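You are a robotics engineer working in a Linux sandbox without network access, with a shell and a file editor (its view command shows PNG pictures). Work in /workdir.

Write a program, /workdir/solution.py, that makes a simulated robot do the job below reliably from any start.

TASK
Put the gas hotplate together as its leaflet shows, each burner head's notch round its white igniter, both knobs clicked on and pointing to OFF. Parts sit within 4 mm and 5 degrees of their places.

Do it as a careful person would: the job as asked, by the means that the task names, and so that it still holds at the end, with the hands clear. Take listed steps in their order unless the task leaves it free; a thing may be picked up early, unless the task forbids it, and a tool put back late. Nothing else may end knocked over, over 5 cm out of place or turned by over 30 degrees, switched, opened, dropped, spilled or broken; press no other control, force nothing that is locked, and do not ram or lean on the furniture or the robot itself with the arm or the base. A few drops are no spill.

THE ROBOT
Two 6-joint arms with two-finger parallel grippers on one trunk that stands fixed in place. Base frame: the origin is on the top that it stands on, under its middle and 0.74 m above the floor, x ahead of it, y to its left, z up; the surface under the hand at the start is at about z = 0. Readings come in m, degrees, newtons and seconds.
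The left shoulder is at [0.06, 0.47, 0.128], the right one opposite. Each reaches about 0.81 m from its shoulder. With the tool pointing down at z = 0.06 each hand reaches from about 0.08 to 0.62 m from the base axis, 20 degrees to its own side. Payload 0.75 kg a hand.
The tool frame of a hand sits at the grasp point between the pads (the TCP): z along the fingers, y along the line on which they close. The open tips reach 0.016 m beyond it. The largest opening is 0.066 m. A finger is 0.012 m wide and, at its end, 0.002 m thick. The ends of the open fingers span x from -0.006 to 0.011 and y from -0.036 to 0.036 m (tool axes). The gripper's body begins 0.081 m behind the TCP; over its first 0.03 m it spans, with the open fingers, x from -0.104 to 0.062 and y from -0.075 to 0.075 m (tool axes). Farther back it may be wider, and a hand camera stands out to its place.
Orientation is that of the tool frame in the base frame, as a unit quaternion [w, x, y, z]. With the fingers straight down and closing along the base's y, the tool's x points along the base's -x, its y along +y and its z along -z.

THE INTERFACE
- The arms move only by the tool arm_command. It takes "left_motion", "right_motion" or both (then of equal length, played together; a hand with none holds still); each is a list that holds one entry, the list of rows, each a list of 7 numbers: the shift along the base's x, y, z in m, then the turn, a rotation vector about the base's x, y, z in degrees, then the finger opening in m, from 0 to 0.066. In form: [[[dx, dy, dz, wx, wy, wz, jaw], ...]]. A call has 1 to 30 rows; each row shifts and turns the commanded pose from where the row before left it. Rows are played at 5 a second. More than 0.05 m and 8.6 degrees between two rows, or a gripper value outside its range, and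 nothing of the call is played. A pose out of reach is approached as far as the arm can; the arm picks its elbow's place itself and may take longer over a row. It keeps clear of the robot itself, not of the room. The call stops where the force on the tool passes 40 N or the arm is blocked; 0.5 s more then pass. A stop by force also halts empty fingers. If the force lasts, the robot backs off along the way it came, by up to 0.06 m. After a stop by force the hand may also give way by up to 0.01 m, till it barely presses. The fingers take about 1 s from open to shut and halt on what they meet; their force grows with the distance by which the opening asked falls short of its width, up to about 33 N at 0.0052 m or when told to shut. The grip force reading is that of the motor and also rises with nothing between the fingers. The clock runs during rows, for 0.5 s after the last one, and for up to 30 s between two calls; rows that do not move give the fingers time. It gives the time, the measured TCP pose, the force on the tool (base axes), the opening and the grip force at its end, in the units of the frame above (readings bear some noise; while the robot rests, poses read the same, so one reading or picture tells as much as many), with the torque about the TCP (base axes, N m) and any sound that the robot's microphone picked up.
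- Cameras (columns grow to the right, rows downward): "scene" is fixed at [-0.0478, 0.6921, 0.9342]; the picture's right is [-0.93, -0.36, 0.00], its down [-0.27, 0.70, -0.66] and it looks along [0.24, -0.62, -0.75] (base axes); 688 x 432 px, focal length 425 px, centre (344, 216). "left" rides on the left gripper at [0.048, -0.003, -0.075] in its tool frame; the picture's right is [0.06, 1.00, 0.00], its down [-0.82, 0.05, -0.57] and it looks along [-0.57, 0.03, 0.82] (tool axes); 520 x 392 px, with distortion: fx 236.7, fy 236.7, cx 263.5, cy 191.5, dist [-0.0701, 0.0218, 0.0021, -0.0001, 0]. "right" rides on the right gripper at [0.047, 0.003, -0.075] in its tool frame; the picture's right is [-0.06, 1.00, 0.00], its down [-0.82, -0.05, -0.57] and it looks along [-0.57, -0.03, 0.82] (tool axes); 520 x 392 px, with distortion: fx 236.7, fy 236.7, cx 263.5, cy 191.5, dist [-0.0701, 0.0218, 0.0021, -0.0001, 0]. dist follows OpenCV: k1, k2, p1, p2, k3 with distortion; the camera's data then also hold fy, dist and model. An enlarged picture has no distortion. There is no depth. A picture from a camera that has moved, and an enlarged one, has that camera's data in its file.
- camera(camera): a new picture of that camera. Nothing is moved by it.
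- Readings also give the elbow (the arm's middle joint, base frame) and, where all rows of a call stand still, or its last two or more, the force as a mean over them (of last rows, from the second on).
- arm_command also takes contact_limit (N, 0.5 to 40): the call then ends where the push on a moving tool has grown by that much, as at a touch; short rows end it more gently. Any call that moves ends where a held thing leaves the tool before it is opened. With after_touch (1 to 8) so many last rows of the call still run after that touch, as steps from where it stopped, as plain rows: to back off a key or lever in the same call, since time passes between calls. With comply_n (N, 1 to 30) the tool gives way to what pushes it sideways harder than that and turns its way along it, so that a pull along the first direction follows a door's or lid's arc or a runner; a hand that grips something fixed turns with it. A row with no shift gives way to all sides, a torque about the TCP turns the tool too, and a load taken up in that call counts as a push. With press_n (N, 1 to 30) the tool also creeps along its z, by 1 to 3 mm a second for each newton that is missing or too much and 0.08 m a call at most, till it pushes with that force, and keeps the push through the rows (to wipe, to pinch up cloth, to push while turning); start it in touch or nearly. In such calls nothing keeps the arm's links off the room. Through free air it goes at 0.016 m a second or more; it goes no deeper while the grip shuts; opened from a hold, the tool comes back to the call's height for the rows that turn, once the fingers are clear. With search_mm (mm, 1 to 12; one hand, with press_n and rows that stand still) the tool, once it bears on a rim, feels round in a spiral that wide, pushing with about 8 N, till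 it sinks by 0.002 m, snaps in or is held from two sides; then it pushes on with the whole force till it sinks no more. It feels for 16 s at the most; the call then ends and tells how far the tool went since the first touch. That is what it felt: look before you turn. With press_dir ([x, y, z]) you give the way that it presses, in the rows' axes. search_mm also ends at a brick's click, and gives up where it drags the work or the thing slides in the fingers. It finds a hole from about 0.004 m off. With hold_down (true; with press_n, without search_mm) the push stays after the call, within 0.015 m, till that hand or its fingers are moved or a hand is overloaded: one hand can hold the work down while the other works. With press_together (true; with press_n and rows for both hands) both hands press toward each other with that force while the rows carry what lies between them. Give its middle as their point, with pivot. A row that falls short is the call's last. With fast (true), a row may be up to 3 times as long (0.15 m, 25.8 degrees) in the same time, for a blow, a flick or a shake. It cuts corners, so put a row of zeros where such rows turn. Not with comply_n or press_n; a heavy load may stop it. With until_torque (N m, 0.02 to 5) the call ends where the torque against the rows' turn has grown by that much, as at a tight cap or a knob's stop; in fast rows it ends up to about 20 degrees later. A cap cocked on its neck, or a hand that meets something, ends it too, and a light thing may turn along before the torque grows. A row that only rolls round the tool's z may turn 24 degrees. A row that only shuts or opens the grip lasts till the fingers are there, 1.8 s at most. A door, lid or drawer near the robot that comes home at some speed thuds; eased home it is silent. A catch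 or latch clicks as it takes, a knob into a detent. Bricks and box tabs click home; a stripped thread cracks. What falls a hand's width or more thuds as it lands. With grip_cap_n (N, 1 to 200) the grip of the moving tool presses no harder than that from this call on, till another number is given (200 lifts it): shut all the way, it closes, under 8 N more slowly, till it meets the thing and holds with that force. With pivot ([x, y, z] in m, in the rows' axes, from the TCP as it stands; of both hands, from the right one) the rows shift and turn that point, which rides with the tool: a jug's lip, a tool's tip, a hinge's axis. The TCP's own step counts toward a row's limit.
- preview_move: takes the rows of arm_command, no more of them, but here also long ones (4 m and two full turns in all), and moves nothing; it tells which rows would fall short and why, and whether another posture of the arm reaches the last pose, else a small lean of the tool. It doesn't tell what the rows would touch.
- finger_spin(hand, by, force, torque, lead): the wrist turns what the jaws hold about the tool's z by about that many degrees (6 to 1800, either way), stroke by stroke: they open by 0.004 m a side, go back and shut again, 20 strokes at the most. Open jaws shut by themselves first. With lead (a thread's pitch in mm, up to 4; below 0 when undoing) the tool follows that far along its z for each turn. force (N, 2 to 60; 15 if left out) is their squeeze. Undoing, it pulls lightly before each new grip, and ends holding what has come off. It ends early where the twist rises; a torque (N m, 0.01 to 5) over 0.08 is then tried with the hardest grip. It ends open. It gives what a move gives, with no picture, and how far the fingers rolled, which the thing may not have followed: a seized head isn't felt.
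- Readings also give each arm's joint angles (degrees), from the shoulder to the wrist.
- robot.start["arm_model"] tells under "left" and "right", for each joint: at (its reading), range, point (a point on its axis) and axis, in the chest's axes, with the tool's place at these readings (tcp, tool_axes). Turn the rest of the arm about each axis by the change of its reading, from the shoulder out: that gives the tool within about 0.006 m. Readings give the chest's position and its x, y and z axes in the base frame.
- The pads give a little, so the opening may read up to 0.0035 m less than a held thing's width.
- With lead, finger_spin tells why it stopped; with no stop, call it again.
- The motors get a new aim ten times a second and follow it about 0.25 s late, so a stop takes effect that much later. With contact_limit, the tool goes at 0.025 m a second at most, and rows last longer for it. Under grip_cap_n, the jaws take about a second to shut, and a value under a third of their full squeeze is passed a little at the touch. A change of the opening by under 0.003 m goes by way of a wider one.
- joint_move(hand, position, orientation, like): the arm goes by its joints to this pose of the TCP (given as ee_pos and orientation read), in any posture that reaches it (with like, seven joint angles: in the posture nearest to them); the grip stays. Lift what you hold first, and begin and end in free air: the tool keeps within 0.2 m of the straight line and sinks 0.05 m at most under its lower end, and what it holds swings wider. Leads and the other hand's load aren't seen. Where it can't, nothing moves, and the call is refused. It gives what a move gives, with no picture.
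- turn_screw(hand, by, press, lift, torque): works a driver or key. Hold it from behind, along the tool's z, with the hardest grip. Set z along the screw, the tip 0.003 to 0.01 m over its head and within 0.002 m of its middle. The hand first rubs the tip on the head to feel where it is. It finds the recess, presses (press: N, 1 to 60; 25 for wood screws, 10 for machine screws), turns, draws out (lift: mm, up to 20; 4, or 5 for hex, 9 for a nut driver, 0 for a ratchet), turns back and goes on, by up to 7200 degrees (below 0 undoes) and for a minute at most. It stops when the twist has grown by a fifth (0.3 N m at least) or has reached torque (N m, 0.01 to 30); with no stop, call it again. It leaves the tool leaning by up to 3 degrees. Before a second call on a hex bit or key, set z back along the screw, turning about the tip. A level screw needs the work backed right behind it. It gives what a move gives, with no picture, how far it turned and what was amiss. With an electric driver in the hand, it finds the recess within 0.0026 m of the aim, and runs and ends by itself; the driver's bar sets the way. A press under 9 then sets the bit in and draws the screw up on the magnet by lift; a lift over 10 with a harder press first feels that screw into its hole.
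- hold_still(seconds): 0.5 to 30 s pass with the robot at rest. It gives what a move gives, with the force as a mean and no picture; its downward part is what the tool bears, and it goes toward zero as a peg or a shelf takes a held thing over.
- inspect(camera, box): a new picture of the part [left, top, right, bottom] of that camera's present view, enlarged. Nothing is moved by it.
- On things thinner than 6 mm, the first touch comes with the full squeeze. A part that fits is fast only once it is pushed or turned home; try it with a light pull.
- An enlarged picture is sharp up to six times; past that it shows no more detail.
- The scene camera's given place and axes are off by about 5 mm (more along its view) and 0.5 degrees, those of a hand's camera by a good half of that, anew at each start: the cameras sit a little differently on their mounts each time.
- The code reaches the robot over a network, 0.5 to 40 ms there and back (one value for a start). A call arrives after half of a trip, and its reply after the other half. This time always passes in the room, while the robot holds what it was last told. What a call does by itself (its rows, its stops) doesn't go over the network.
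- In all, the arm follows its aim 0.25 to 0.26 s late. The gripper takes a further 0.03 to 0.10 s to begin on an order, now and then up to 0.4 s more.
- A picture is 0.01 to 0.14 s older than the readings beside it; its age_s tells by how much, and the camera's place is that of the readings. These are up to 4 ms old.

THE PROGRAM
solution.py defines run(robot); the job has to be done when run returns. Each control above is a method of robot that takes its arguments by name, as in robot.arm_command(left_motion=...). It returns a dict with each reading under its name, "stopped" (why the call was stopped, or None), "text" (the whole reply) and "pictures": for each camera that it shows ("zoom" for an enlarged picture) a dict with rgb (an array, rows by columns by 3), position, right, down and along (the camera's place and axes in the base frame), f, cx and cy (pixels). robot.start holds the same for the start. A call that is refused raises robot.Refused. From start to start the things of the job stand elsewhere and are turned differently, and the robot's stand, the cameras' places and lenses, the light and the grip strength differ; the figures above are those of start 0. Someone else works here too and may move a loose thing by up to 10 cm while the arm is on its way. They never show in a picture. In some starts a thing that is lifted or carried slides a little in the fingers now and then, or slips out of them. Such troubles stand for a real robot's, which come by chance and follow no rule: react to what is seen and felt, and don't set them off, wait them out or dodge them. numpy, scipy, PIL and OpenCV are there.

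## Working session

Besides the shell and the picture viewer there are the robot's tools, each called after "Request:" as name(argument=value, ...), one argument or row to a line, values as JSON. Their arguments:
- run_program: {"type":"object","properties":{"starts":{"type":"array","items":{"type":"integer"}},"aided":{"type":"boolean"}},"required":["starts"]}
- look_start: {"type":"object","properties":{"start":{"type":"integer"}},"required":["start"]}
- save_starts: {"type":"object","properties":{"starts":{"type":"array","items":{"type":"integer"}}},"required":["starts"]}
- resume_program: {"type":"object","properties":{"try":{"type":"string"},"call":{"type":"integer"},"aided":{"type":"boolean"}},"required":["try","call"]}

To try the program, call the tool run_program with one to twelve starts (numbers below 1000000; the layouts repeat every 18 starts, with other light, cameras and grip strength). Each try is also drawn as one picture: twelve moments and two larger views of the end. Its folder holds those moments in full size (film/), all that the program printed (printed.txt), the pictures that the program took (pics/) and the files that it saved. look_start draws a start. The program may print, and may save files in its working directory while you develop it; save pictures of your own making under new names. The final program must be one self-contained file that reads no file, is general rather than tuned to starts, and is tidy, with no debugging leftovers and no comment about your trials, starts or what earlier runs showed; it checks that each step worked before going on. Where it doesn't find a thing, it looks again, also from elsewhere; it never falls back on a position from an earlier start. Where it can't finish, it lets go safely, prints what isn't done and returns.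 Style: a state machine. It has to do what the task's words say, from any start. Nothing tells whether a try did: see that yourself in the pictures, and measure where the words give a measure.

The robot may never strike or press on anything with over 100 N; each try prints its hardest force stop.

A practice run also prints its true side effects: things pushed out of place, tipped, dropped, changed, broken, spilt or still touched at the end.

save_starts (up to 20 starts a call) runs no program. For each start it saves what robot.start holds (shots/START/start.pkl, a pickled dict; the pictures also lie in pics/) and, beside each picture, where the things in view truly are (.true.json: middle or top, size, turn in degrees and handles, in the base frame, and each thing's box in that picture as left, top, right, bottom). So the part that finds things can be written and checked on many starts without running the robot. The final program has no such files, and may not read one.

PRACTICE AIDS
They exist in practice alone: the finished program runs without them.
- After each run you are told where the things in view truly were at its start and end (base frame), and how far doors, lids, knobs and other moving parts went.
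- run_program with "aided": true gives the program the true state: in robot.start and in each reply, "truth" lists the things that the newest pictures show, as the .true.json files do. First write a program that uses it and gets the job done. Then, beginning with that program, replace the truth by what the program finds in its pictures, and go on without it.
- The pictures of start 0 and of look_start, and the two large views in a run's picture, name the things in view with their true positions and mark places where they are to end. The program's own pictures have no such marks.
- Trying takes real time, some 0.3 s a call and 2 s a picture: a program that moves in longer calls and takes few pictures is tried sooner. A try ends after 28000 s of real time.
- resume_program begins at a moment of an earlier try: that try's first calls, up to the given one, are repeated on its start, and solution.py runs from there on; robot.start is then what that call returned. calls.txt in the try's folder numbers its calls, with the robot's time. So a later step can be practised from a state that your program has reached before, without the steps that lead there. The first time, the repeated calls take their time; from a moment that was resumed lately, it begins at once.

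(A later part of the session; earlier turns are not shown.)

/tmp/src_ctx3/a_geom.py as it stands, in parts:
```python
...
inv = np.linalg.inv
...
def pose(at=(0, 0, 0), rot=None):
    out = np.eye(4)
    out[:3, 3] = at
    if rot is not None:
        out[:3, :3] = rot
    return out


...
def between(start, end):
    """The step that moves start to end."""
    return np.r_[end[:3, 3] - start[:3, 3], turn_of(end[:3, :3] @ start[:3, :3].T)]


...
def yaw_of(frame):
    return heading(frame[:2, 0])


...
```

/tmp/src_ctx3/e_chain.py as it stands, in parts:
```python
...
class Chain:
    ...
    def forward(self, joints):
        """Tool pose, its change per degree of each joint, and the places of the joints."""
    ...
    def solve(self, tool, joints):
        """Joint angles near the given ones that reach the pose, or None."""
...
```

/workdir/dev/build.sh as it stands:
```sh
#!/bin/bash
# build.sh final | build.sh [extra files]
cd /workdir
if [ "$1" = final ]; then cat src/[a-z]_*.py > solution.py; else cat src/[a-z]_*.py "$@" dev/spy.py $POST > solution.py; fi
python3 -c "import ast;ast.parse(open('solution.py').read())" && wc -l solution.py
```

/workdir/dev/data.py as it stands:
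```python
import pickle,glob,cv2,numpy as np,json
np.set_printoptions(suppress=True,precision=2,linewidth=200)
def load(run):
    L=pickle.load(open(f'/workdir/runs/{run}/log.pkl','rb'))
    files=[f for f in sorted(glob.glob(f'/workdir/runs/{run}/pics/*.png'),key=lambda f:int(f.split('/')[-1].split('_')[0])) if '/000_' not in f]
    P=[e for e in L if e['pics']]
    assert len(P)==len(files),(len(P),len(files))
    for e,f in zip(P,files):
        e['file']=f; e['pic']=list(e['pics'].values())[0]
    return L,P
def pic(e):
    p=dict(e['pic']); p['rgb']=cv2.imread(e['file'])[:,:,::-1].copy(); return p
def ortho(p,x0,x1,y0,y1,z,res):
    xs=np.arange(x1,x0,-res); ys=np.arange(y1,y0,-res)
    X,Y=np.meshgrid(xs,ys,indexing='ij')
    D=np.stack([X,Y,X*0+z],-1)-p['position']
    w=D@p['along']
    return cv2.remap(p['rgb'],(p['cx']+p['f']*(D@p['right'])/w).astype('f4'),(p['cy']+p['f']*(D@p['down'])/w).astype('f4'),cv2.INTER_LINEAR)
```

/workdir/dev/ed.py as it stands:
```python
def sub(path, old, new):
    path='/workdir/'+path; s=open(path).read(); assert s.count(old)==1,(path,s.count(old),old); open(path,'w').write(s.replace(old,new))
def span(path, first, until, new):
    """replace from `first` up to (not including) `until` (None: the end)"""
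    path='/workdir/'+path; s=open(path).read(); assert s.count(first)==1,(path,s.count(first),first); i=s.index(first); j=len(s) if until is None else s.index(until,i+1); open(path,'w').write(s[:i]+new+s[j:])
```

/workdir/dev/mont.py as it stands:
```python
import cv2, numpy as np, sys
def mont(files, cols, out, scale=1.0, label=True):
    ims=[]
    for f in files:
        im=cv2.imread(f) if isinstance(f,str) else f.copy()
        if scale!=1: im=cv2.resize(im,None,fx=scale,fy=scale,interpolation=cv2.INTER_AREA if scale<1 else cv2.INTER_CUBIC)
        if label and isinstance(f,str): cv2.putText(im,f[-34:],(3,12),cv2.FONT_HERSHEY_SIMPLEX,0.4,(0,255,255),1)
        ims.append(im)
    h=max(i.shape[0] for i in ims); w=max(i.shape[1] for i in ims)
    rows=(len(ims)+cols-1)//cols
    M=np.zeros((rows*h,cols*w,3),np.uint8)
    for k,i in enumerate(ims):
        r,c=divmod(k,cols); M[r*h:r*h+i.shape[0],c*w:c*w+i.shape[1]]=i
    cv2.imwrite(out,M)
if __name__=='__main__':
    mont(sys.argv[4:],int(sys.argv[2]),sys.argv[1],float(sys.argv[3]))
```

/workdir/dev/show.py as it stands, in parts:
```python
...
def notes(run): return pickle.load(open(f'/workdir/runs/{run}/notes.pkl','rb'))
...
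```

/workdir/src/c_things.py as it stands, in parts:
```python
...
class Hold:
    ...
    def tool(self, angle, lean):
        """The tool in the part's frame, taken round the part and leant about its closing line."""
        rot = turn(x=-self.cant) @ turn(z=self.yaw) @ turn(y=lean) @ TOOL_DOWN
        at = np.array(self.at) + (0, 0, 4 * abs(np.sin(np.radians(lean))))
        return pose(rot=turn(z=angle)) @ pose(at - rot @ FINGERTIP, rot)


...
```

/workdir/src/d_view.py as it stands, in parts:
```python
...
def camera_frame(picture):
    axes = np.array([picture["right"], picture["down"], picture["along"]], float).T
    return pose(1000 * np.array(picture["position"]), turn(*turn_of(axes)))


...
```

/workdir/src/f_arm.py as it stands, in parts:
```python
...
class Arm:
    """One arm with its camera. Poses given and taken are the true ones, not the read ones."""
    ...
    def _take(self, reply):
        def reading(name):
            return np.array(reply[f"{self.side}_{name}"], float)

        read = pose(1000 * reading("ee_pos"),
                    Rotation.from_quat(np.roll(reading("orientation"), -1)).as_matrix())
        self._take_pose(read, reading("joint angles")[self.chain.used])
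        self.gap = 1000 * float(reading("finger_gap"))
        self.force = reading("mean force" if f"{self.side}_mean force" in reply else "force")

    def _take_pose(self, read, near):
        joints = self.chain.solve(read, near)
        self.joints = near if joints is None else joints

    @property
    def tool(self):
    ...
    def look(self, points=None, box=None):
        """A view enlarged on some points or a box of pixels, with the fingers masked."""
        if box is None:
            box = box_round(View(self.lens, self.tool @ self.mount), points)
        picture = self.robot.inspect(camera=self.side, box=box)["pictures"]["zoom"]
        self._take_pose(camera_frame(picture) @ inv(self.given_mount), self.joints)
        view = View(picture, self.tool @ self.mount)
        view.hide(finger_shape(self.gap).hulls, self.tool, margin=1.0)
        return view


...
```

```bash
cd /workdir/dev && python3 - <<'E'
from core import *
L,P=load('024_start122')
print(list(L[545].keys()))
def read(e,s): return pose(1000*np.array(e[s+'_ee_pos']),Rotation.from_quat(np.roll(e[s+'_orientation'],-1)).as_matrix())
last=None
for e in L[530:625]:
    if e['call']=='arm_command': last=read(e,'right'); t=e['time']
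    elif 'tool' in e:
        C=camera_frame(e['pic']); print(e['n'],e.get('time'),t,between(np.eye(4),inv(last)@C), e['pic'].get('age_s'), C[:3,3], [x['centre'] for x in e['truth'] if 'head' in x['name'] and x['centre'][1]<0])
E
```

```text
['stopped', '2.04 times; it has an f, cx and cy of its own', 'truth', 'n', 'call', 'args', 'tag', 'pics', 'frame', 'tool', 'gap', 'side', 'joints', 'file', 'pic']
533 None 770.3 [ 46.82   2.22 -76.19 -26.75 -28.64  90.22] 0.029 [358.5 -64.3 216.9] [[0.321, -0.05, 0.125]]
534 None 770.3 [ 46.82   2.22 -76.19 -26.75 -28.64  90.22] 0.049 [358.5 -64.3 216.9] [[0.321, -0.05, 0.125]]
541 None 777.5 [ 46.36   1.79 -76.24 -26.82 -28.58  90.19] 0.031 [356.1 -64.6 193.8] [[0.32, -0.051, 0.102]]
542 None 777.5 [ 46.36   1.79 -76.24 -26.82 -28.58  90.19] 0.051 [356.1 -64.6 193.8] [[0.32, -0.051, 0.102]]
545 None 779.9 [ 46.75   1.96 -76.19 -26.86 -28.54  90.18] 0.04 [356.5 -64.5 185.6] [[0.32, -0.051, 0.093]]
546 None 779.9 [ 46.75   1.96 -76.19 -26.86 -28.54  90.18] 0.037 [356.5 -64.5 185.6] [[0.32, -0.051, 0.093]]
571 None 807.9 [ 46.81   1.91 -76.34 -26.85 -28.51  90.14] 0.031 [356.7 -67.2 195.2] [[0.32, -0.053, 0.103]]
572 None 807.9 [ 46.81   1.91 -76.34 -26.85 -28.51  90.14] 0.051 [356.7 -67.2 195.2] [[0.32, -0.053, 0.103]]
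573 None 807.9 [ 46.81   1.91 -76.34 -26.84 -28.51  90.14] 0.051 [356.7 -67.2 195.2] [[0.32, -0.053, 0.103]]
574 None 807.9 [ 46.81   1.91 -76.34 -26.84 -28.51  90.14] 0.038 [356.7 -67.2 195.2] [[0.32, -0.053, 0.103]]
578 None 812.1 [ 46.91   1.91 -76.34 -26.7  -28.68  90.21] 0.026 [356.2 -64.8 185.3] [[0.32, -0.051, 0.093]]
579 None 812.1 [ 46.91   1.91 -76.24 -26.7  -28.68  90.21] 0.022 [356.2 -64.8 185.2] [[0.32, -0.051, 0.093]]
609 None 845.3 [ 46.66   2.1  -76.24 -26.74 -28.65  90.16] 0.049 [356.1 -64.9 194.7] [[0.319, -0.051, 0.102]]
610 None 845.3 [ 46.66   2.1  -76.24 -26.74 -28.65  90.16] 0.036 [356.1 -64.9 194.7] [[0.319, -0.051, 0.102]]
613 None 847.8 [ 47.17   2.   -76.43 -26.76 -28.6   90.07] 0.025 [355.9 -63.8 196.6] [[0.32, -0.05, 0.104]]
614 None 847.8 [ 47.17   2.   -76.43 -26.75 -28.61  90.07] 0.045 [355.9 -63.8 196.6] [[0.32, -0.05, 0.104]]
619 None 853.1 [ 46.89   2.08 -76.27 -26.87 -28.58  90.2 ] 0.042 [355.9 -64.2 184.1] [[0.32, -0.051, 0.092]]
620 None 853.1 [ 46.89   2.09 -76.17 -26.88 -28.58  90.2 ] 0.038 [355.9 -64.2 184. ] [[0.32, -0.051, 0.092]]
```

```bash
cd /workdir/dev && ls ../runs/024_start122/ ../runs/024_start122/pics | head -20; ls ../shots; python3 - <<'E'
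from core import *
def read(e,s): return pose(1000*np.array(e[s+'_ee_pos']),Rotation.from_quat(np.roll(e[s+'_orientation'],-1)).as_matrix())
for d in sorted(glob.glob('/workdir/runs/02[1-4]*')):
    run=d.split('/')[-1]; L,P=load(run); N=pickle.load(open(d+'/notes.pkl','rb'))
    class R: start=pickle.load(open(f"../shots/{int(run.split('start')[1])%18}/start.pkl",'rb'))
    arms={s:Arm(R,s) for s in('left','right')}
    M={m['n']:m for m in N if m['what']=='move'}; D={'left':[],'right':[]}
    for e in P:
        m=M.get(e['n']-1)
        if 'side' in e and m and m['side']==e['side']:
            c=arms[e['side']].chain; a,b=(c.forward(q)[0]@pose((3,0,25)) for q in(m['joints'],e['joints']))
            D[e['side']].append(between(np.eye(4),inv(a)@b))
    print(run,*[f"{s} {np.median(D[s],0)} sd {np.std(D[s],0)[:3]}" for s in D])
E
```

```text
../runs/024_start122/:
calls.txt
film
film.png
log.pkl
notes.pkl
pics
printed.txt
solution.py

../runs/024_start122/pics:
000_left.json
000_left.png
000_right.json
000_right.png
000_scene.json
000_scene.png
004_zoom.json
004_zoom.png
007_zoom.json
0
1
10
11
12
13
14
15
16
17
2
3
4
5
6
7
8
9
021_start100 left [ 0.02 -0.32 -0.04  0.02 -0.07  0.02] sd [0.36 0.5  0.15] right [ 0.08  0.13  0.03 -0.09  0.    0.  ] sd [0.76 0.76 0.2 ]
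021_start101 left [-0.3   0.03 -0.08  0.06  0.07 -0.03] sd [0.34 0.41 0.17] right [ 0.01 -0.2  -0.12 -0.04  0.01 -0.08] sd [0.48 0.54 0.15]
021_start102 left [ 0.03  0.15  0.07 -0.09 -0.   -0.05] sd [0.43 0.29 0.17] right [ 0.53  0.06 -0.07 -0.02  0.07  0.01] sd [0.58 0.54 0.15]
021_start104 left [ 0.16  0.74  0.16 -0.01 -0.05  0.02] sd [0.55 0.48 0.18] right [-0.6  -0.35  0.03 -0.01 -0.06 -0.07] sd [0.61 0.61 0.17]
021_start105 left [-0.09  0.14  0.07 -0.04  0.07 -0.08] sd [0.44 0.3  0.19] right [ 0.2  -0.18  0.25 -0.09 -0.12  0.02] sd [0.4  0.28 0.15]
021_start106 left [ 0.29 -0.05  0.24  0.01 -0.09 -0.04] sd [0.41 0.34 0.15] right [ 0.06  0.35 -0.13 -0.02 -0.07 -0.05] sd [0.73 0.73 0.15]
021_start107 left [-0.24 -0.16  0.15 -0.04 -0.04 -0.02] sd [0.59 0.48 0.16] right [ 0.22  0.41  0.06  0.02 -0.03 -0.04] sd [0.57 0.76 0.18]
021_start108 left [-0.24  0.16  0.05  0.01 -0.05 -0.04] sd [0.3  0.38 0.15] right [-0.18 -0.33 -0.03 -0.   -0.07  0.02] sd [0.54 0.58 0.18]
021_start110 left [-0.02  0.44 -0.19 -0.07  0.1  -0.01] sd [0.37 0.46 0.17] right [ 0.11 -0.66  0.19 -0.01 -0.03 -0.01] sd [0.47 0.47 0.18]
021_start112 left [-0.8  -0.56 -0.18 -0.01  0.03  0.04] sd [0.57 0.42 0.15] right [ 0.59 -0.11 -0.06 -0.09  0.06  0.  ] sd [0.84 0.6  0.16]
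021_start113 left [ 0.02 -0.21 -0.22 -0.02  0.01  0.04] sd [0.46 0.43 0.16] right [ 0.41  0.19  0.23 -0.07  0.02 -0.04] sd [0.54 0.6  0.18]
021_start114 left [-0.19  0.07  0.08  0.02 -0.07 -0.01] sd [0.38 0.45 0.17] right [ 0.14 -0.03 -0.09 -0.09 -0.03  0.05] sd [0.53 0.57 0.19]
022_start120 left [-0.24  0.25  0.02  0.03  0.07 -0.04] sd [0.35 0.44 0.16] right [ 0.01 -0.35  0.24  0.03 -0.07 -0.  ] sd [0.57 0.67 0.17]
022_start121 left [ 0.14  0.32  0.26 -0.03 -0.09  0.01] sd [0.36 0.33 0.16] right [-1.11  0.21 -0.19 -0.12  0.03 -0.03] sd [0.58 0.51 0.17]
022_start122 left [ 0.09  0.47 -0.18  0.06  0.01  0.03] sd [0.54 0.45 0.16] right [-0.9  -0.85  0.14  0.07  0.04 -0.01] sd [0.75 0.77 0.16]
022_start123 left [ 0.26 -0.08  0.07  0.    0.01 -0.02] sd [0.38 0.35 0.17] right [-0.02  0.6   0.19  0.02  0.01  0.  ] sd [0.43 0.5  0.15]
022_start124 left [-0.21  0.51  0.1   0.06 -0.03 -0.04] sd [0.41 0.52 0.17] right [-0.12 -0.7  -0.24 -0.1  -0.    0.01] sd [0.61 0.6  0.23]
022_start125 left [ 0.35 -0.25  0.14  0.05  0.04  0.05] sd [0.55 0.34 0.18] right [-0.16 -0.31 -0.13  0.    0.02 -0.07] sd [0.66 0.68 0.18]
022_start126 left [ 0.09  0.54  0.33  0.09  0.04 -0.02] sd [0.33 0.36 0.18] right [-0.21 -0.37 -0.01 -0.05  0.09  0.02] sd [0.58 0.77 0.19]
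022_start127 left [ 0.56  0.3   0.21  0.03  0.02 -0.06] sd [0.41 0.31 0.18] right [ 0.    0.13 -0.19 -0.02  0.01 -0.03] sd [0.4  0.38 0.18]
022_start128 left [0.17 0.66 0.03 0.06 0.02 0.02] sd [0.43 0.47 0.19] right [-0.18  0.04 -0.26  0.    0.04 -0.04] sd [0.62 0.65 0.19]
022_start129 left [-0.34 -0.69  0.29  0.05  0.01 -0.  ] sd [0.68 0.62 0.21] right [ 0.6   0.09  0.05 -0.02 -0.03 -0.02] sd [0.65 0.67 0.17]
023_start104 left [ 0.16  0.75  0.12  0.01 -0.04  0.03] sd [0.47 0.52 0.17] right [-0.64 -0.36  0.03 -0.03 -0.05 -0.06] sd [0.63 0.56 0.19]
023_start122 left [ 0.03  0.35 -0.12  0.03  0.    0.03] sd [0.48 0.43 0.17] right [-0.71 -2.06  0.18  0.11  0.07 -0.02] sd [0.69 0.88 0.15]
023_start140 left [ 0.19 -0.21 -0.11  0.08  0.12 -0.01] sd [0.38 0.42 0.17] right [-0.18  0.62 -0.    0.01 -0.03 -0.01] sd [0.33 0.46 0.18]
023_start141 left [-0.25  0.19  0.03 -0.02  0.02 -0.01] sd [0.38 0.31 0.18] right [ 0.18 -0.73  0.09  0.01  0.03 -0.04] sd [0.41 0.54 0.2 ]
023_start142 left [ 0.34  0.1  -0.42  0.    0.04  0.05] sd [0.49 0.48 0.17] right [-0.12  0.15 -0.08 -0.02  0.01 -0.04] sd [0.67 0.53 0.17]
023_start143 left [ 0.32  0.02 -0.16 -0.09 -0.02 -0.03] sd [0.28 0.35 0.18] right [ 0.19  0.5  -0.22 -0.08  0.02 -0.05] sd [0.59 0.77 0.18]
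024_start122 left [ 0.12  0.38 -0.1   0.05  0.02  0.03] sd [0.53 0.45 0.24] right [-0.84 -0.39  0.14  0.03  0.06 -0.01] sd [0.78 0.79 0.18]
024_start141 left [-0.23  0.15  0.01 -0.02  0.02  0.  ] sd [0.32 0.37 0.15] right [ 0.1  -0.59  0.1  -0.    0.03 -0.04] sd [0.38 0.59 0.19]
024_start144 left [ 0.43 -0.34  0.22  0.11  0.18 -0.04] sd [0.4  0.44 0.17] right [ 0.38  0.05 -0.17 -0.01  0.1   0.  ] sd [0.51 0.39 0.21]
024_start145 left [ 0.09  0.33 -0.1   0.06 -0.05 -0.03] sd [0.42 0.47 0.17] right [-0.58 -0.06  0.09 -0.02  0.1   0.04] sd [0.76 0.59 0.18]
```

```bash
cd /workdir/dev && cat ../runs/024_start122/pics/000_right.json; echo; python3 - <<'E'
from core import *
def read(e,s): return pose(1000*np.array(e[s+'_ee_pos']),Rotation.from_quat(np.roll(e[s+'_orientation'],-1)).as_matrix())
L,P=load('024_start122'); rows=[]
for e in P:
    p=L[e['n']-2]
    if e.get('side')=='right' and p['call']=='arm_command':
        T=read(p,'right'); C=camera_frame(e['pic']); rows.append((yaw_of(T),e['n'],T[:3,3].round(),between(np.eye(4),inv(T)@C),p['right_orientation']))
for r in sorted(rows,key=lambda r:r[0])[::3]: print(round(r[0]),*r[1:])
E
```

```text
{"position": [0.2724, -0.1478, 0.3169], "right": [0.0578, 0.9983, -0.0071], "down": [0.8206, -0.0435, 0.5699], "along": [0.5686, -0.0389, -0.8217], "f": 236.7, "cx": 263.5, "cy": 191.5, "fy": 236.7, "dist": [-0.0701, 0.0218, 0.0021, -0.0001, 0], "model": "radial", "age_s": 0.031}
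-176 1204 [ 480. -411.  241.] [ 47.46   3.9  -76.55 -26.87 -28.45  90.23] [0.117, -0.037, 0.992, 0.001]
-170 797 [224.  -6. 185.] [ 47.99   3.94 -75.98 -26.97 -28.5   90.09] [-0.032, -0.085, 0.996, -0.006]
-170 791 [225.  -7. 185.] [ 48.03   3.94 -76.25 -26.91 -28.45  90.25] [-0.03, -0.085, 0.996, -0.003]
-170 1469 [224.  -6. 185.] [ 47.87   3.89 -76.1  -26.87 -28.52  90.15] [-0.033, -0.086, 0.996, -0.006]
-169 891 [ 547. -407.   86.] [ 48.06   3.88 -76.19 -26.93 -28.5   90.1 ] [0.003, -0.098, 0.995, -0.01]
-169 919 [ 543. -407.   42.] [ 47.62   4.09 -76.27 -26.94 -28.48  90.17] [0.012, -0.099, 0.995, -0.007]
-165 38 [205. -22. 181.] [ 47.73   3.93 -76.16 -27.   -28.45  90.25] [-0.044, -0.128, 0.991, -0.008]
-154 1232 [ 437. -253.  238.] [ 47.29   3.96 -76.15 -27.   -28.47  90.18] [0.049, -0.224, 0.973, 0.006]
-140 1575 [ 437. -404.   98.] [ 47.4    4.07 -76.   -27.02 -28.57  90.29] [0.004, -0.345, 0.939, -0.007]
-134 1238 [ 344. -132.  240.] [ 47.08   4.01 -76.11 -26.95 -28.53  90.29] [0.051, -0.39, 0.919, 0.014]
-124 1208 [ 153. -314.  242.] [ 46.76   3.65 -76.26 -26.92 -28.64  90.2 ] [0.073, -0.465, 0.882, 0.035]
-124 342 [285. -80. 170.] [ 47.     3.74 -76.38 -26.93 -28.47  90.17] [-0.095, -0.467, 0.876, -0.075]
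-124 933 [322. -46. 102.] [ 46.73   3.7  -76.31 -27.   -28.52  90.21] [0.008, -0.47, 0.883, -0.005]
-123 1481 [280. -62. 151.] [ 47.43   3.86 -76.27 -27.   -28.63  90.24] [-0.136, -0.472, 0.865, -0.102]
-110 803 [ 242. -153.  186.] [ 46.61   3.81 -75.92 -26.87 -28.61  90.27] [0.116, -0.568, 0.811, 0.077]
-105 46 [ 228. -171.  185.] [ 46.31   3.4  -75.98 -26.98 -28.43  90.16] [0.109, -0.6, 0.789, 0.077]
-101 1004 [ 175. -289.   66.] [ 46.51   3.37 -76.43 -26.85 -28.61  90.19] [0.04, -0.632, 0.773, -0.032]
-94 1029 [272. -45. 150.] [ 46.6    2.94 -76.51 -26.97 -28.48  90.21] [0.043, -0.68, 0.731, -0.037]
-93 1068 [267. -47. 163.] [ 46.49   2.9  -76.5  -27.01 -28.53  90.18] [0.041, -0.685, 0.727, -0.029]
-54 1757 [329. -81. 166.] [ 46.75   2.42 -76.55 -26.87 -28.58  90.27] [0.033, 0.888, -0.45, 0.089]
-52 801 [323. -51. 162.] [ 46.87   2.54 -76.46 -26.87 -28.62  90.18] [0.029, 0.897, -0.433, 0.087]
-49 501 [103.  76.  57.] [ 46.51   2.8  -76.49 -26.83 -28.6   90.15] [-0.01, 0.908, -0.418, 0.007]
-47 44 [308. -70. 163.] [ 46.92   2.26 -76.14 -26.8  -28.7   90.15] [0.041, 0.914, -0.396, 0.078]
-19 651 [314. -48. 115.] [ 46.87   2.22 -76.19 -26.78 -28.64  90.18] [-0.004, 0.987, -0.163, 0.011]
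-19 691 [315. -47. 108.] [ 47.07   2.02 -76.31 -26.81 -28.5   90.1 ] [-0.012, 0.987, -0.162, 0.007]
-19 658 [314. -47. 107.] [ 46.92   2.06 -76.13 -26.81 -28.62  90.08] [-0.007, 0.987, -0.161, 0.009]
-18 684 [314. -48. 119.] [ 46.95   2.04 -76.17 -26.83 -28.58  90.15] [-0.01, 0.987, -0.16, 0.007]
118 1483 [266.  10. 160.] [ 48.78   3.03 -76.22 -26.85 -28.46  90.13] [-0.066, 0.513, 0.855, 0.042]
126 345 [271. -18. 163.] [ 48.75   3.   -76.04 -26.87 -28.42  90.27] [-0.066, 0.45, 0.89, 0.036]
127 982 [272. -19. 162.] [ 48.82   2.96 -75.93 -26.88 -28.54  90.26] [-0.068, 0.448, 0.891, 0.038]
159 1485 [192.  -2. 155.] [ 48.25   3.92 -76.43 -26.89 -28.45  90.2 ] [0.112, 0.177, 0.978, 0.0]
165 1504 [ 257. -483.   64.] [ 47.97   4.16 -76.29 -26.85 -28.47  90.18] [0.005, 0.128, 0.992, -0.01]
166 1234 [ 536. -554.  221.] [ 48.05   3.75 -76.41 -26.96 -28.45  90.21] [0.094, 0.121, 0.988, -0.015]
176 91 [ 232. -473.  243.] [ 47.72   3.98 -76.15 -26.97 -28.44  90.25] [0.06, 0.038, 0.997, -0.008]
176 97 [ 376. -471.  239.] [ 48.2    3.97 -76.06 -26.93 -28.5   90.29] [0.047, 0.034, 0.998, -0.009]
176 1531 [214. -49. 137.] [ 48.04   3.9  -76.35 -26.97 -28.41  90.27] [0.008, 0.033, 0.999, 0.002]
177 1614 [120.  -7.  75.] [ 48.13   3.95 -76.32 -26.8  -28.51  90.27] [0.017, 0.03, 0.999, 0.006]
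177 1082 [ 416. -324.   64.] [ 48.07   4.   -76.61 -26.88 -28.39  90.31] [0.01, 0.022, 0.999, 0.039]
```

```bash
cd /workdir/dev && python3 - <<'E'
from core import *
import os
def read(e,s): return pose(1000*np.array(e[s+'_ee_pos']),Rotation.from_quat(np.roll(e[s+'_orientation'],-1)).as_matrix())
for d in sorted(glob.glob('/workdir/runs/01[6-9]*'))+sorted(glob.glob('/workdir/runs/02[034]*')):
    run=d.split('/')[-1]; n=int(run.split('start')[1].split('_')[0])
    try: L,P=load(run)
    except Exception as x: continue
    for s in('left','right'):
        A=[];y=[]
        for e in P:
            p=L[e['n']-2]
            if e.get('side')==s and p['call']=='arm_command':
                T=read(p,s); A.append(np.c_[T[:3,:3],np.eye(3)]); y.append(camera_frame(e['pic'])[:3,3]-T[:3,3])
        if len(A)<10: continue
        A=np.vstack(A); y=np.concatenate(y); x=np.linalg.lstsq(A,y)[0]; r=(y-A@x).reshape(-1,3)
        extra=''
        if n<18:
            class R: start=pickle.load(open(f"../shots/{n}/start.pkl",'rb'))
            a=Arm(R,s); extra=a.chain.tool[:3,3]-read(R.start,s)[:3,3]
        print(run,s,x,'res sd',r.std(0),'max',np.abs(r).max().round(2),extra)
E
```

```text
016_start3 left [ 47.57  -2.8  -75.2    0.23   0.61   0.51] res sd [0.1  0.17 0.08] max 0.36 [-0.1  0.  -0.1]
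016_start3 right [ 47.56   2.88 -75.07  -1.04  -0.28   1.13] res sd [0.16 0.18 0.15] max 0.52 [ 0.   0.  -0.2]
016_start5 left [ 47.68  -2.88 -76.12  -0.18   0.81  -0.3 ] res sd [0.15 0.17 0.15] max 0.4 [ 0.   0.3 -0.1]
016_start5 right [ 47.53   2.88 -75.14  -0.55  -1.05   1.11] res sd [0.16 0.15 0.15] max 0.46 [ 0.1  0.1 -0.2]
017_start24 left [ 47.57  -2.88 -75.02   0.16   0.78   0.77] res sd [0.18 0.18 0.15] max 0.46 
017_start24 right [ 47.59   2.84 -75.29  -0.93  -0.51   0.94] res sd [0.18 0.16 0.16] max 0.42 
017_start28 left [ 47.02  -2.83 -74.59  -0.73  -0.33   0.48] res sd [0.16 0.16 0.16] max 0.43 
017_start28 right [ 47.59   2.85 -75.52   1.07  -0.47   0.76] res sd [0.19 0.17 0.15] max 0.51 
017_start32 left [ 47.57  -2.86 -75.21  -0.46  -0.68   0.66] res sd [0.16 0.18 0.18] max 0.53 
017_start32 right [ 47.57   2.86 -75.28   1.19   0.16   1.03] res sd [0.15 0.15 0.15] max 0.4 
017_start33 left [ 47.55  -2.86 -75.71   0.58  -0.34   0.02] res sd [0.18 0.16 0.14] max 0.43 
017_start33 right [ 47.57   2.86 -75.48  -0.22   0.91   0.62] res sd [0.18 0.17 0.17] max 0.59 
017_start34 left [ 47.56  -2.87 -75.17  -0.39  -0.48   0.5 ] res sd [0.21 0.19 0.12] max 0.57 
017_start34 right [ 47.59   2.82 -74.86   0.81   0.     1.14] res sd [0.15 0.14 0.18] max 0.46 
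017_start35 left [ 47.6   -2.83 -75.11   0.45  -0.21   0.49] res sd [0.17 0.16 0.17] max 0.47 
017_start35 right [ 47.57   2.84 -75.27  -0.26   0.67   0.64] res sd [0.18 0.15 0.17] max 0.6 
017_start7 left [ 47.56  -2.85 -75.28   0.4    0.34   0.36] res sd [0.16 0.16 0.16] max 0.44 [ 0.02 -0.08  0.3 ]
017_start7 right [ 47.58   2.87 -75.17  -0.72   0.07   0.77] res sd [0.17 0.15 0.14] max 0.46 [-0.06  0.14  0.1 ]
017_start8 left [ 47.54  -2.8  -74.93  -0.76   0.03   0.8 ] res sd [0.18 0.16 0.15] max 0.4 [0.  0.1 0.1]
017_start8 right [ 47.6    2.84 -75.25   0.59  -0.8    0.85] res sd [0.15 0.16 0.16] max 0.42 [-0.1  0.1 -0.2]
018_start36 left [ 47.56  -2.85 -75.03  -0.68   0.01   0.67] res sd [0.17 0.18 0.14] max 0.43 
018_start36 right [ 47.58   2.87 -75.44   0.57  -0.72   0.65] res sd [0.17 0.14 0.15] max 0.42 
018_start37 left [ 47.58  -2.85 -75.16   0.08   0.56   0.45] res sd [0.17 0.17 0.17] max 0.52 
018_start37 right [ 47.56   2.83 -75.21  -0.67  -0.44   0.72] res sd [0.17 0.19 0.14] max 0.63 
018_start38 left [ 47.58  -2.85 -75.2    0.6    0.36   0.57] res sd [0.17 0.17 0.16] max 0.62 
018_start38 right [ 47.57   2.85 -75.22  -0.97   0.31   0.9 ] res sd [0.15 0.16 0.16] max 0.53 
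018_start39 left [ 47.57  -2.89 -75.15  -0.28  -0.41   0.52] res sd [0.18 0.17 0.15] max 0.48 
018_start39 right [ 47.54   2.85 -75.07   0.69   0.07   0.84] res sd [0.16 0.16 0.15] max 0.55 
018_start41 left [ 47.56  -2.83 -75.03   0.34   0.38   0.62] res sd [0.16 0.16 0.15] max 0.6 
018_start41 right [ 47.62   2.83 -75.09  -0.71  -0.01   0.82] res sd [0.17 0.15 0.15] max 0.46 
018_start45 left [ 47.58  -2.89 -75.25  -0.07   0.77   0.57] res sd [0.18 0.17 0.16] max 0.64 
018_start45 right [ 47.56   2.81 -75.25  -0.68  -0.76   0.97] res sd [0.15 0.15 0.15] max 0.37 
018_start48 left [ 47.59  -2.89 -75.34   0.23  -0.47   0.28] res sd [0.17 0.15 0.18] max 0.93 
018_start48 right [ 47.57   2.82 -75.21   0.32   0.68   0.68] res sd [0.15 0.15 0.16] max 0.51 
018_start49 left [ 47.55  -2.86 -74.96  -0.37   0.56   0.81] res sd [0.14 0.15 0.17] max 0.41 
018_start49 right [ 47.6    2.86 -75.18  -0.2   -0.91   0.93] res sd [0.17 0.17 0.15] max 0.49 
019_start39 left [ 47.49  -2.8  -75.45  -0.4   -0.47   0.24] res sd [0.17 0.12 0.16] max 0.46 
019_start39 right [ 47.52   2.87 -75.26   0.72   0.06   0.66] res sd [0.13 0.16 0.18] max 0.48 
020_start37 left [ 47.59  -2.85 -75.69   0.06   0.52  -0.08] res sd [0.18 0.17 0.18] max 0.44 
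020_start37 right [ 47.62   2.8  -75.14  -0.63  -0.36   0.77] res sd [0.16 0.16 0.16] max 0.45 
020_start39 left [ 47.56  -2.83 -75.26  -0.29  -0.43   0.35] res sd [0.2  0.16 0.21] max 0.55 
020_start39 right [ 47.58   2.9  -75.12   0.73   0.08   0.78] res sd [0.15 0.17 0.15] max 0.43 
020_start49 left [ 47.61  -2.83 -74.94  -0.34   0.54   0.75] res sd [0.15 0.17 0.17] max 0.43 
020_start49 right [ 47.58   2.82 -75.28  -0.22  -0.89   0.81] res sd [0.18 0.14 0.15] max 0.45 
020_start57 left [ 47.56  -2.9  -75.45   0.56   0.66   0.4 ] res sd [0.17 0.16 0.16] max 0.47 
020_start57 right [ 47.6    2.89 -75.45  -1.13  -0.06   0.88] res sd [0.2  0.18 0.14] max 0.54 
020_start62 left [ 47.6   -2.85 -75.17  -0.21  -0.74   0.59] res sd [0.14 0.17 0.16] max 0.44 
020_start62 right [ 47.55   2.92 -75.07   0.96   0.37   1.16] res sd [0.15 0.15 0.16] max 0.43 
020_start8 left [ 47.58  -2.81 -75.51  -0.74   0.05   0.26] res sd [0.14 0.15 0.15] max 0.53 [0.  0.1 0.1]
020_start8 right [ 47.55   2.83 -75.26   0.56  -0.82   0.88] res sd [0.14 0.16 0.18] max 0.42 [-0.1  0.1 -0.2]
023_start104 left [ 47.58  -2.86 -75.39   0.71  -0.22   0.4 ] res sd [0.17 0.17 0.15] max 0.51 
023_start104 right [ 47.55   2.81 -75.25  -0.46   0.94   0.94] res sd [0.17 0.16 0.17] max 0.6 
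023_start122 left [ 47.52  -2.83 -75.01   0.68  -0.26   0.79] res sd [0.18 0.17 0.15] max 0.46 
023_start122 right [ 47.58   2.86 -75.05  -0.39   1.04   1.18] res sd [0.17 0.17 0.15] max 0.62 
023_start140 left [ 47.55  -2.86 -75.42  -0.06   0.54   0.21] res sd [0.16 0.17 0.16] max 0.45 
023_start140 right [ 47.57   2.83 -75.64  -0.49  -0.5    0.28] res sd [0.18 0.18 0.17] max 0.52 
023_start141 left [ 47.57  -2.84 -75.22  -0.02  -0.53   0.41] res sd [0.17 0.16 0.16] max 0.6 
023_start141 right [ 47.58   2.85 -75.33   0.54   0.48   0.59] res sd [0.17 0.16 0.15] max 0.58 
023_start142 left [ 47.59  -2.85 -75.32   0.73   0.11   0.47] res sd [0.16 0.17 0.16] max 0.46 
023_start142 right [ 47.63   2.84 -75.36  -0.77   0.69   0.85] res sd [0.16 0.15 0.14] max 0.51 
023_start143 left [ 47.58  -2.86 -75.35  -0.11   0.61   0.34] res sd [0.14 0.16 0.17] max 0.51 
023_start143 right [ 47.61   2.87 -75.61  -0.52  -0.7    0.45] res sd [0.14 0.14 0.14] max 0.35 
024_start122 left [ 47.59  -2.86 -75.26   0.74  -0.3    0.53] res sd [0.17 0.17 0.15] max 0.52 
024_start122 right [ 47.57   2.86 -75.18  -0.39   1.01   1.04] res sd [0.18 0.14 0.15] max 0.47 
024_start141 left [ 47.58  -2.85 -75.13  -0.04  -0.54   0.48] res sd [0.15 0.15 0.15] max 0.44 
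024_start141 right [ 47.59   2.83 -75.5    0.56   0.51   0.42] res sd [0.17 0.17 0.16] max 0.49 
024_start144 left [ 47.55  -2.86 -75.35  -0.41   0.42   0.31] res sd [0.17 0.17 0.15] max 0.52 
024_start144 right [ 47.53   2.9  -75.23  -0.08  -0.89   0.76] res sd [0.18 0.16 0.17] max 0.52 
024_start145 left [ 47.63  -2.85 -75.23   0.71  -0.38   0.55] res sd [0.16 0.17 0.16] max 0.52 
024_start145 right [ 47.59   2.83 -75.06  -0.28   1.08   1.18] res sd [0.17 0.18 0.16] max 0.65 
```

```bash
cd /workdir/dev; python3 - <<'E'
from ed import *
A='src/f_arm.py'
sub(A,'''        self._take_pose(read, reading("joint angles")[self.chain.used])
''','''        rough = reading("joint angles")[self.chain.used]
        fine = self.chain.solve(read, rough)
        self.joints = rough if fine is None else fine
''')
sub(A,'''    def _take_pose(self, read, near):
        joints = self.chain.solve(read, near)
        self.joints = near if joints is None else joints

''','')
sub(A,'''        self._take_pose(camera_frame(picture) @ inv(self.given_mount), self.joints)
''','')
E
cd /workdir; grep -n "_take_pose" src/*.py dev/*.py; dev/build.sh
```

```text
2228 solution.py
```

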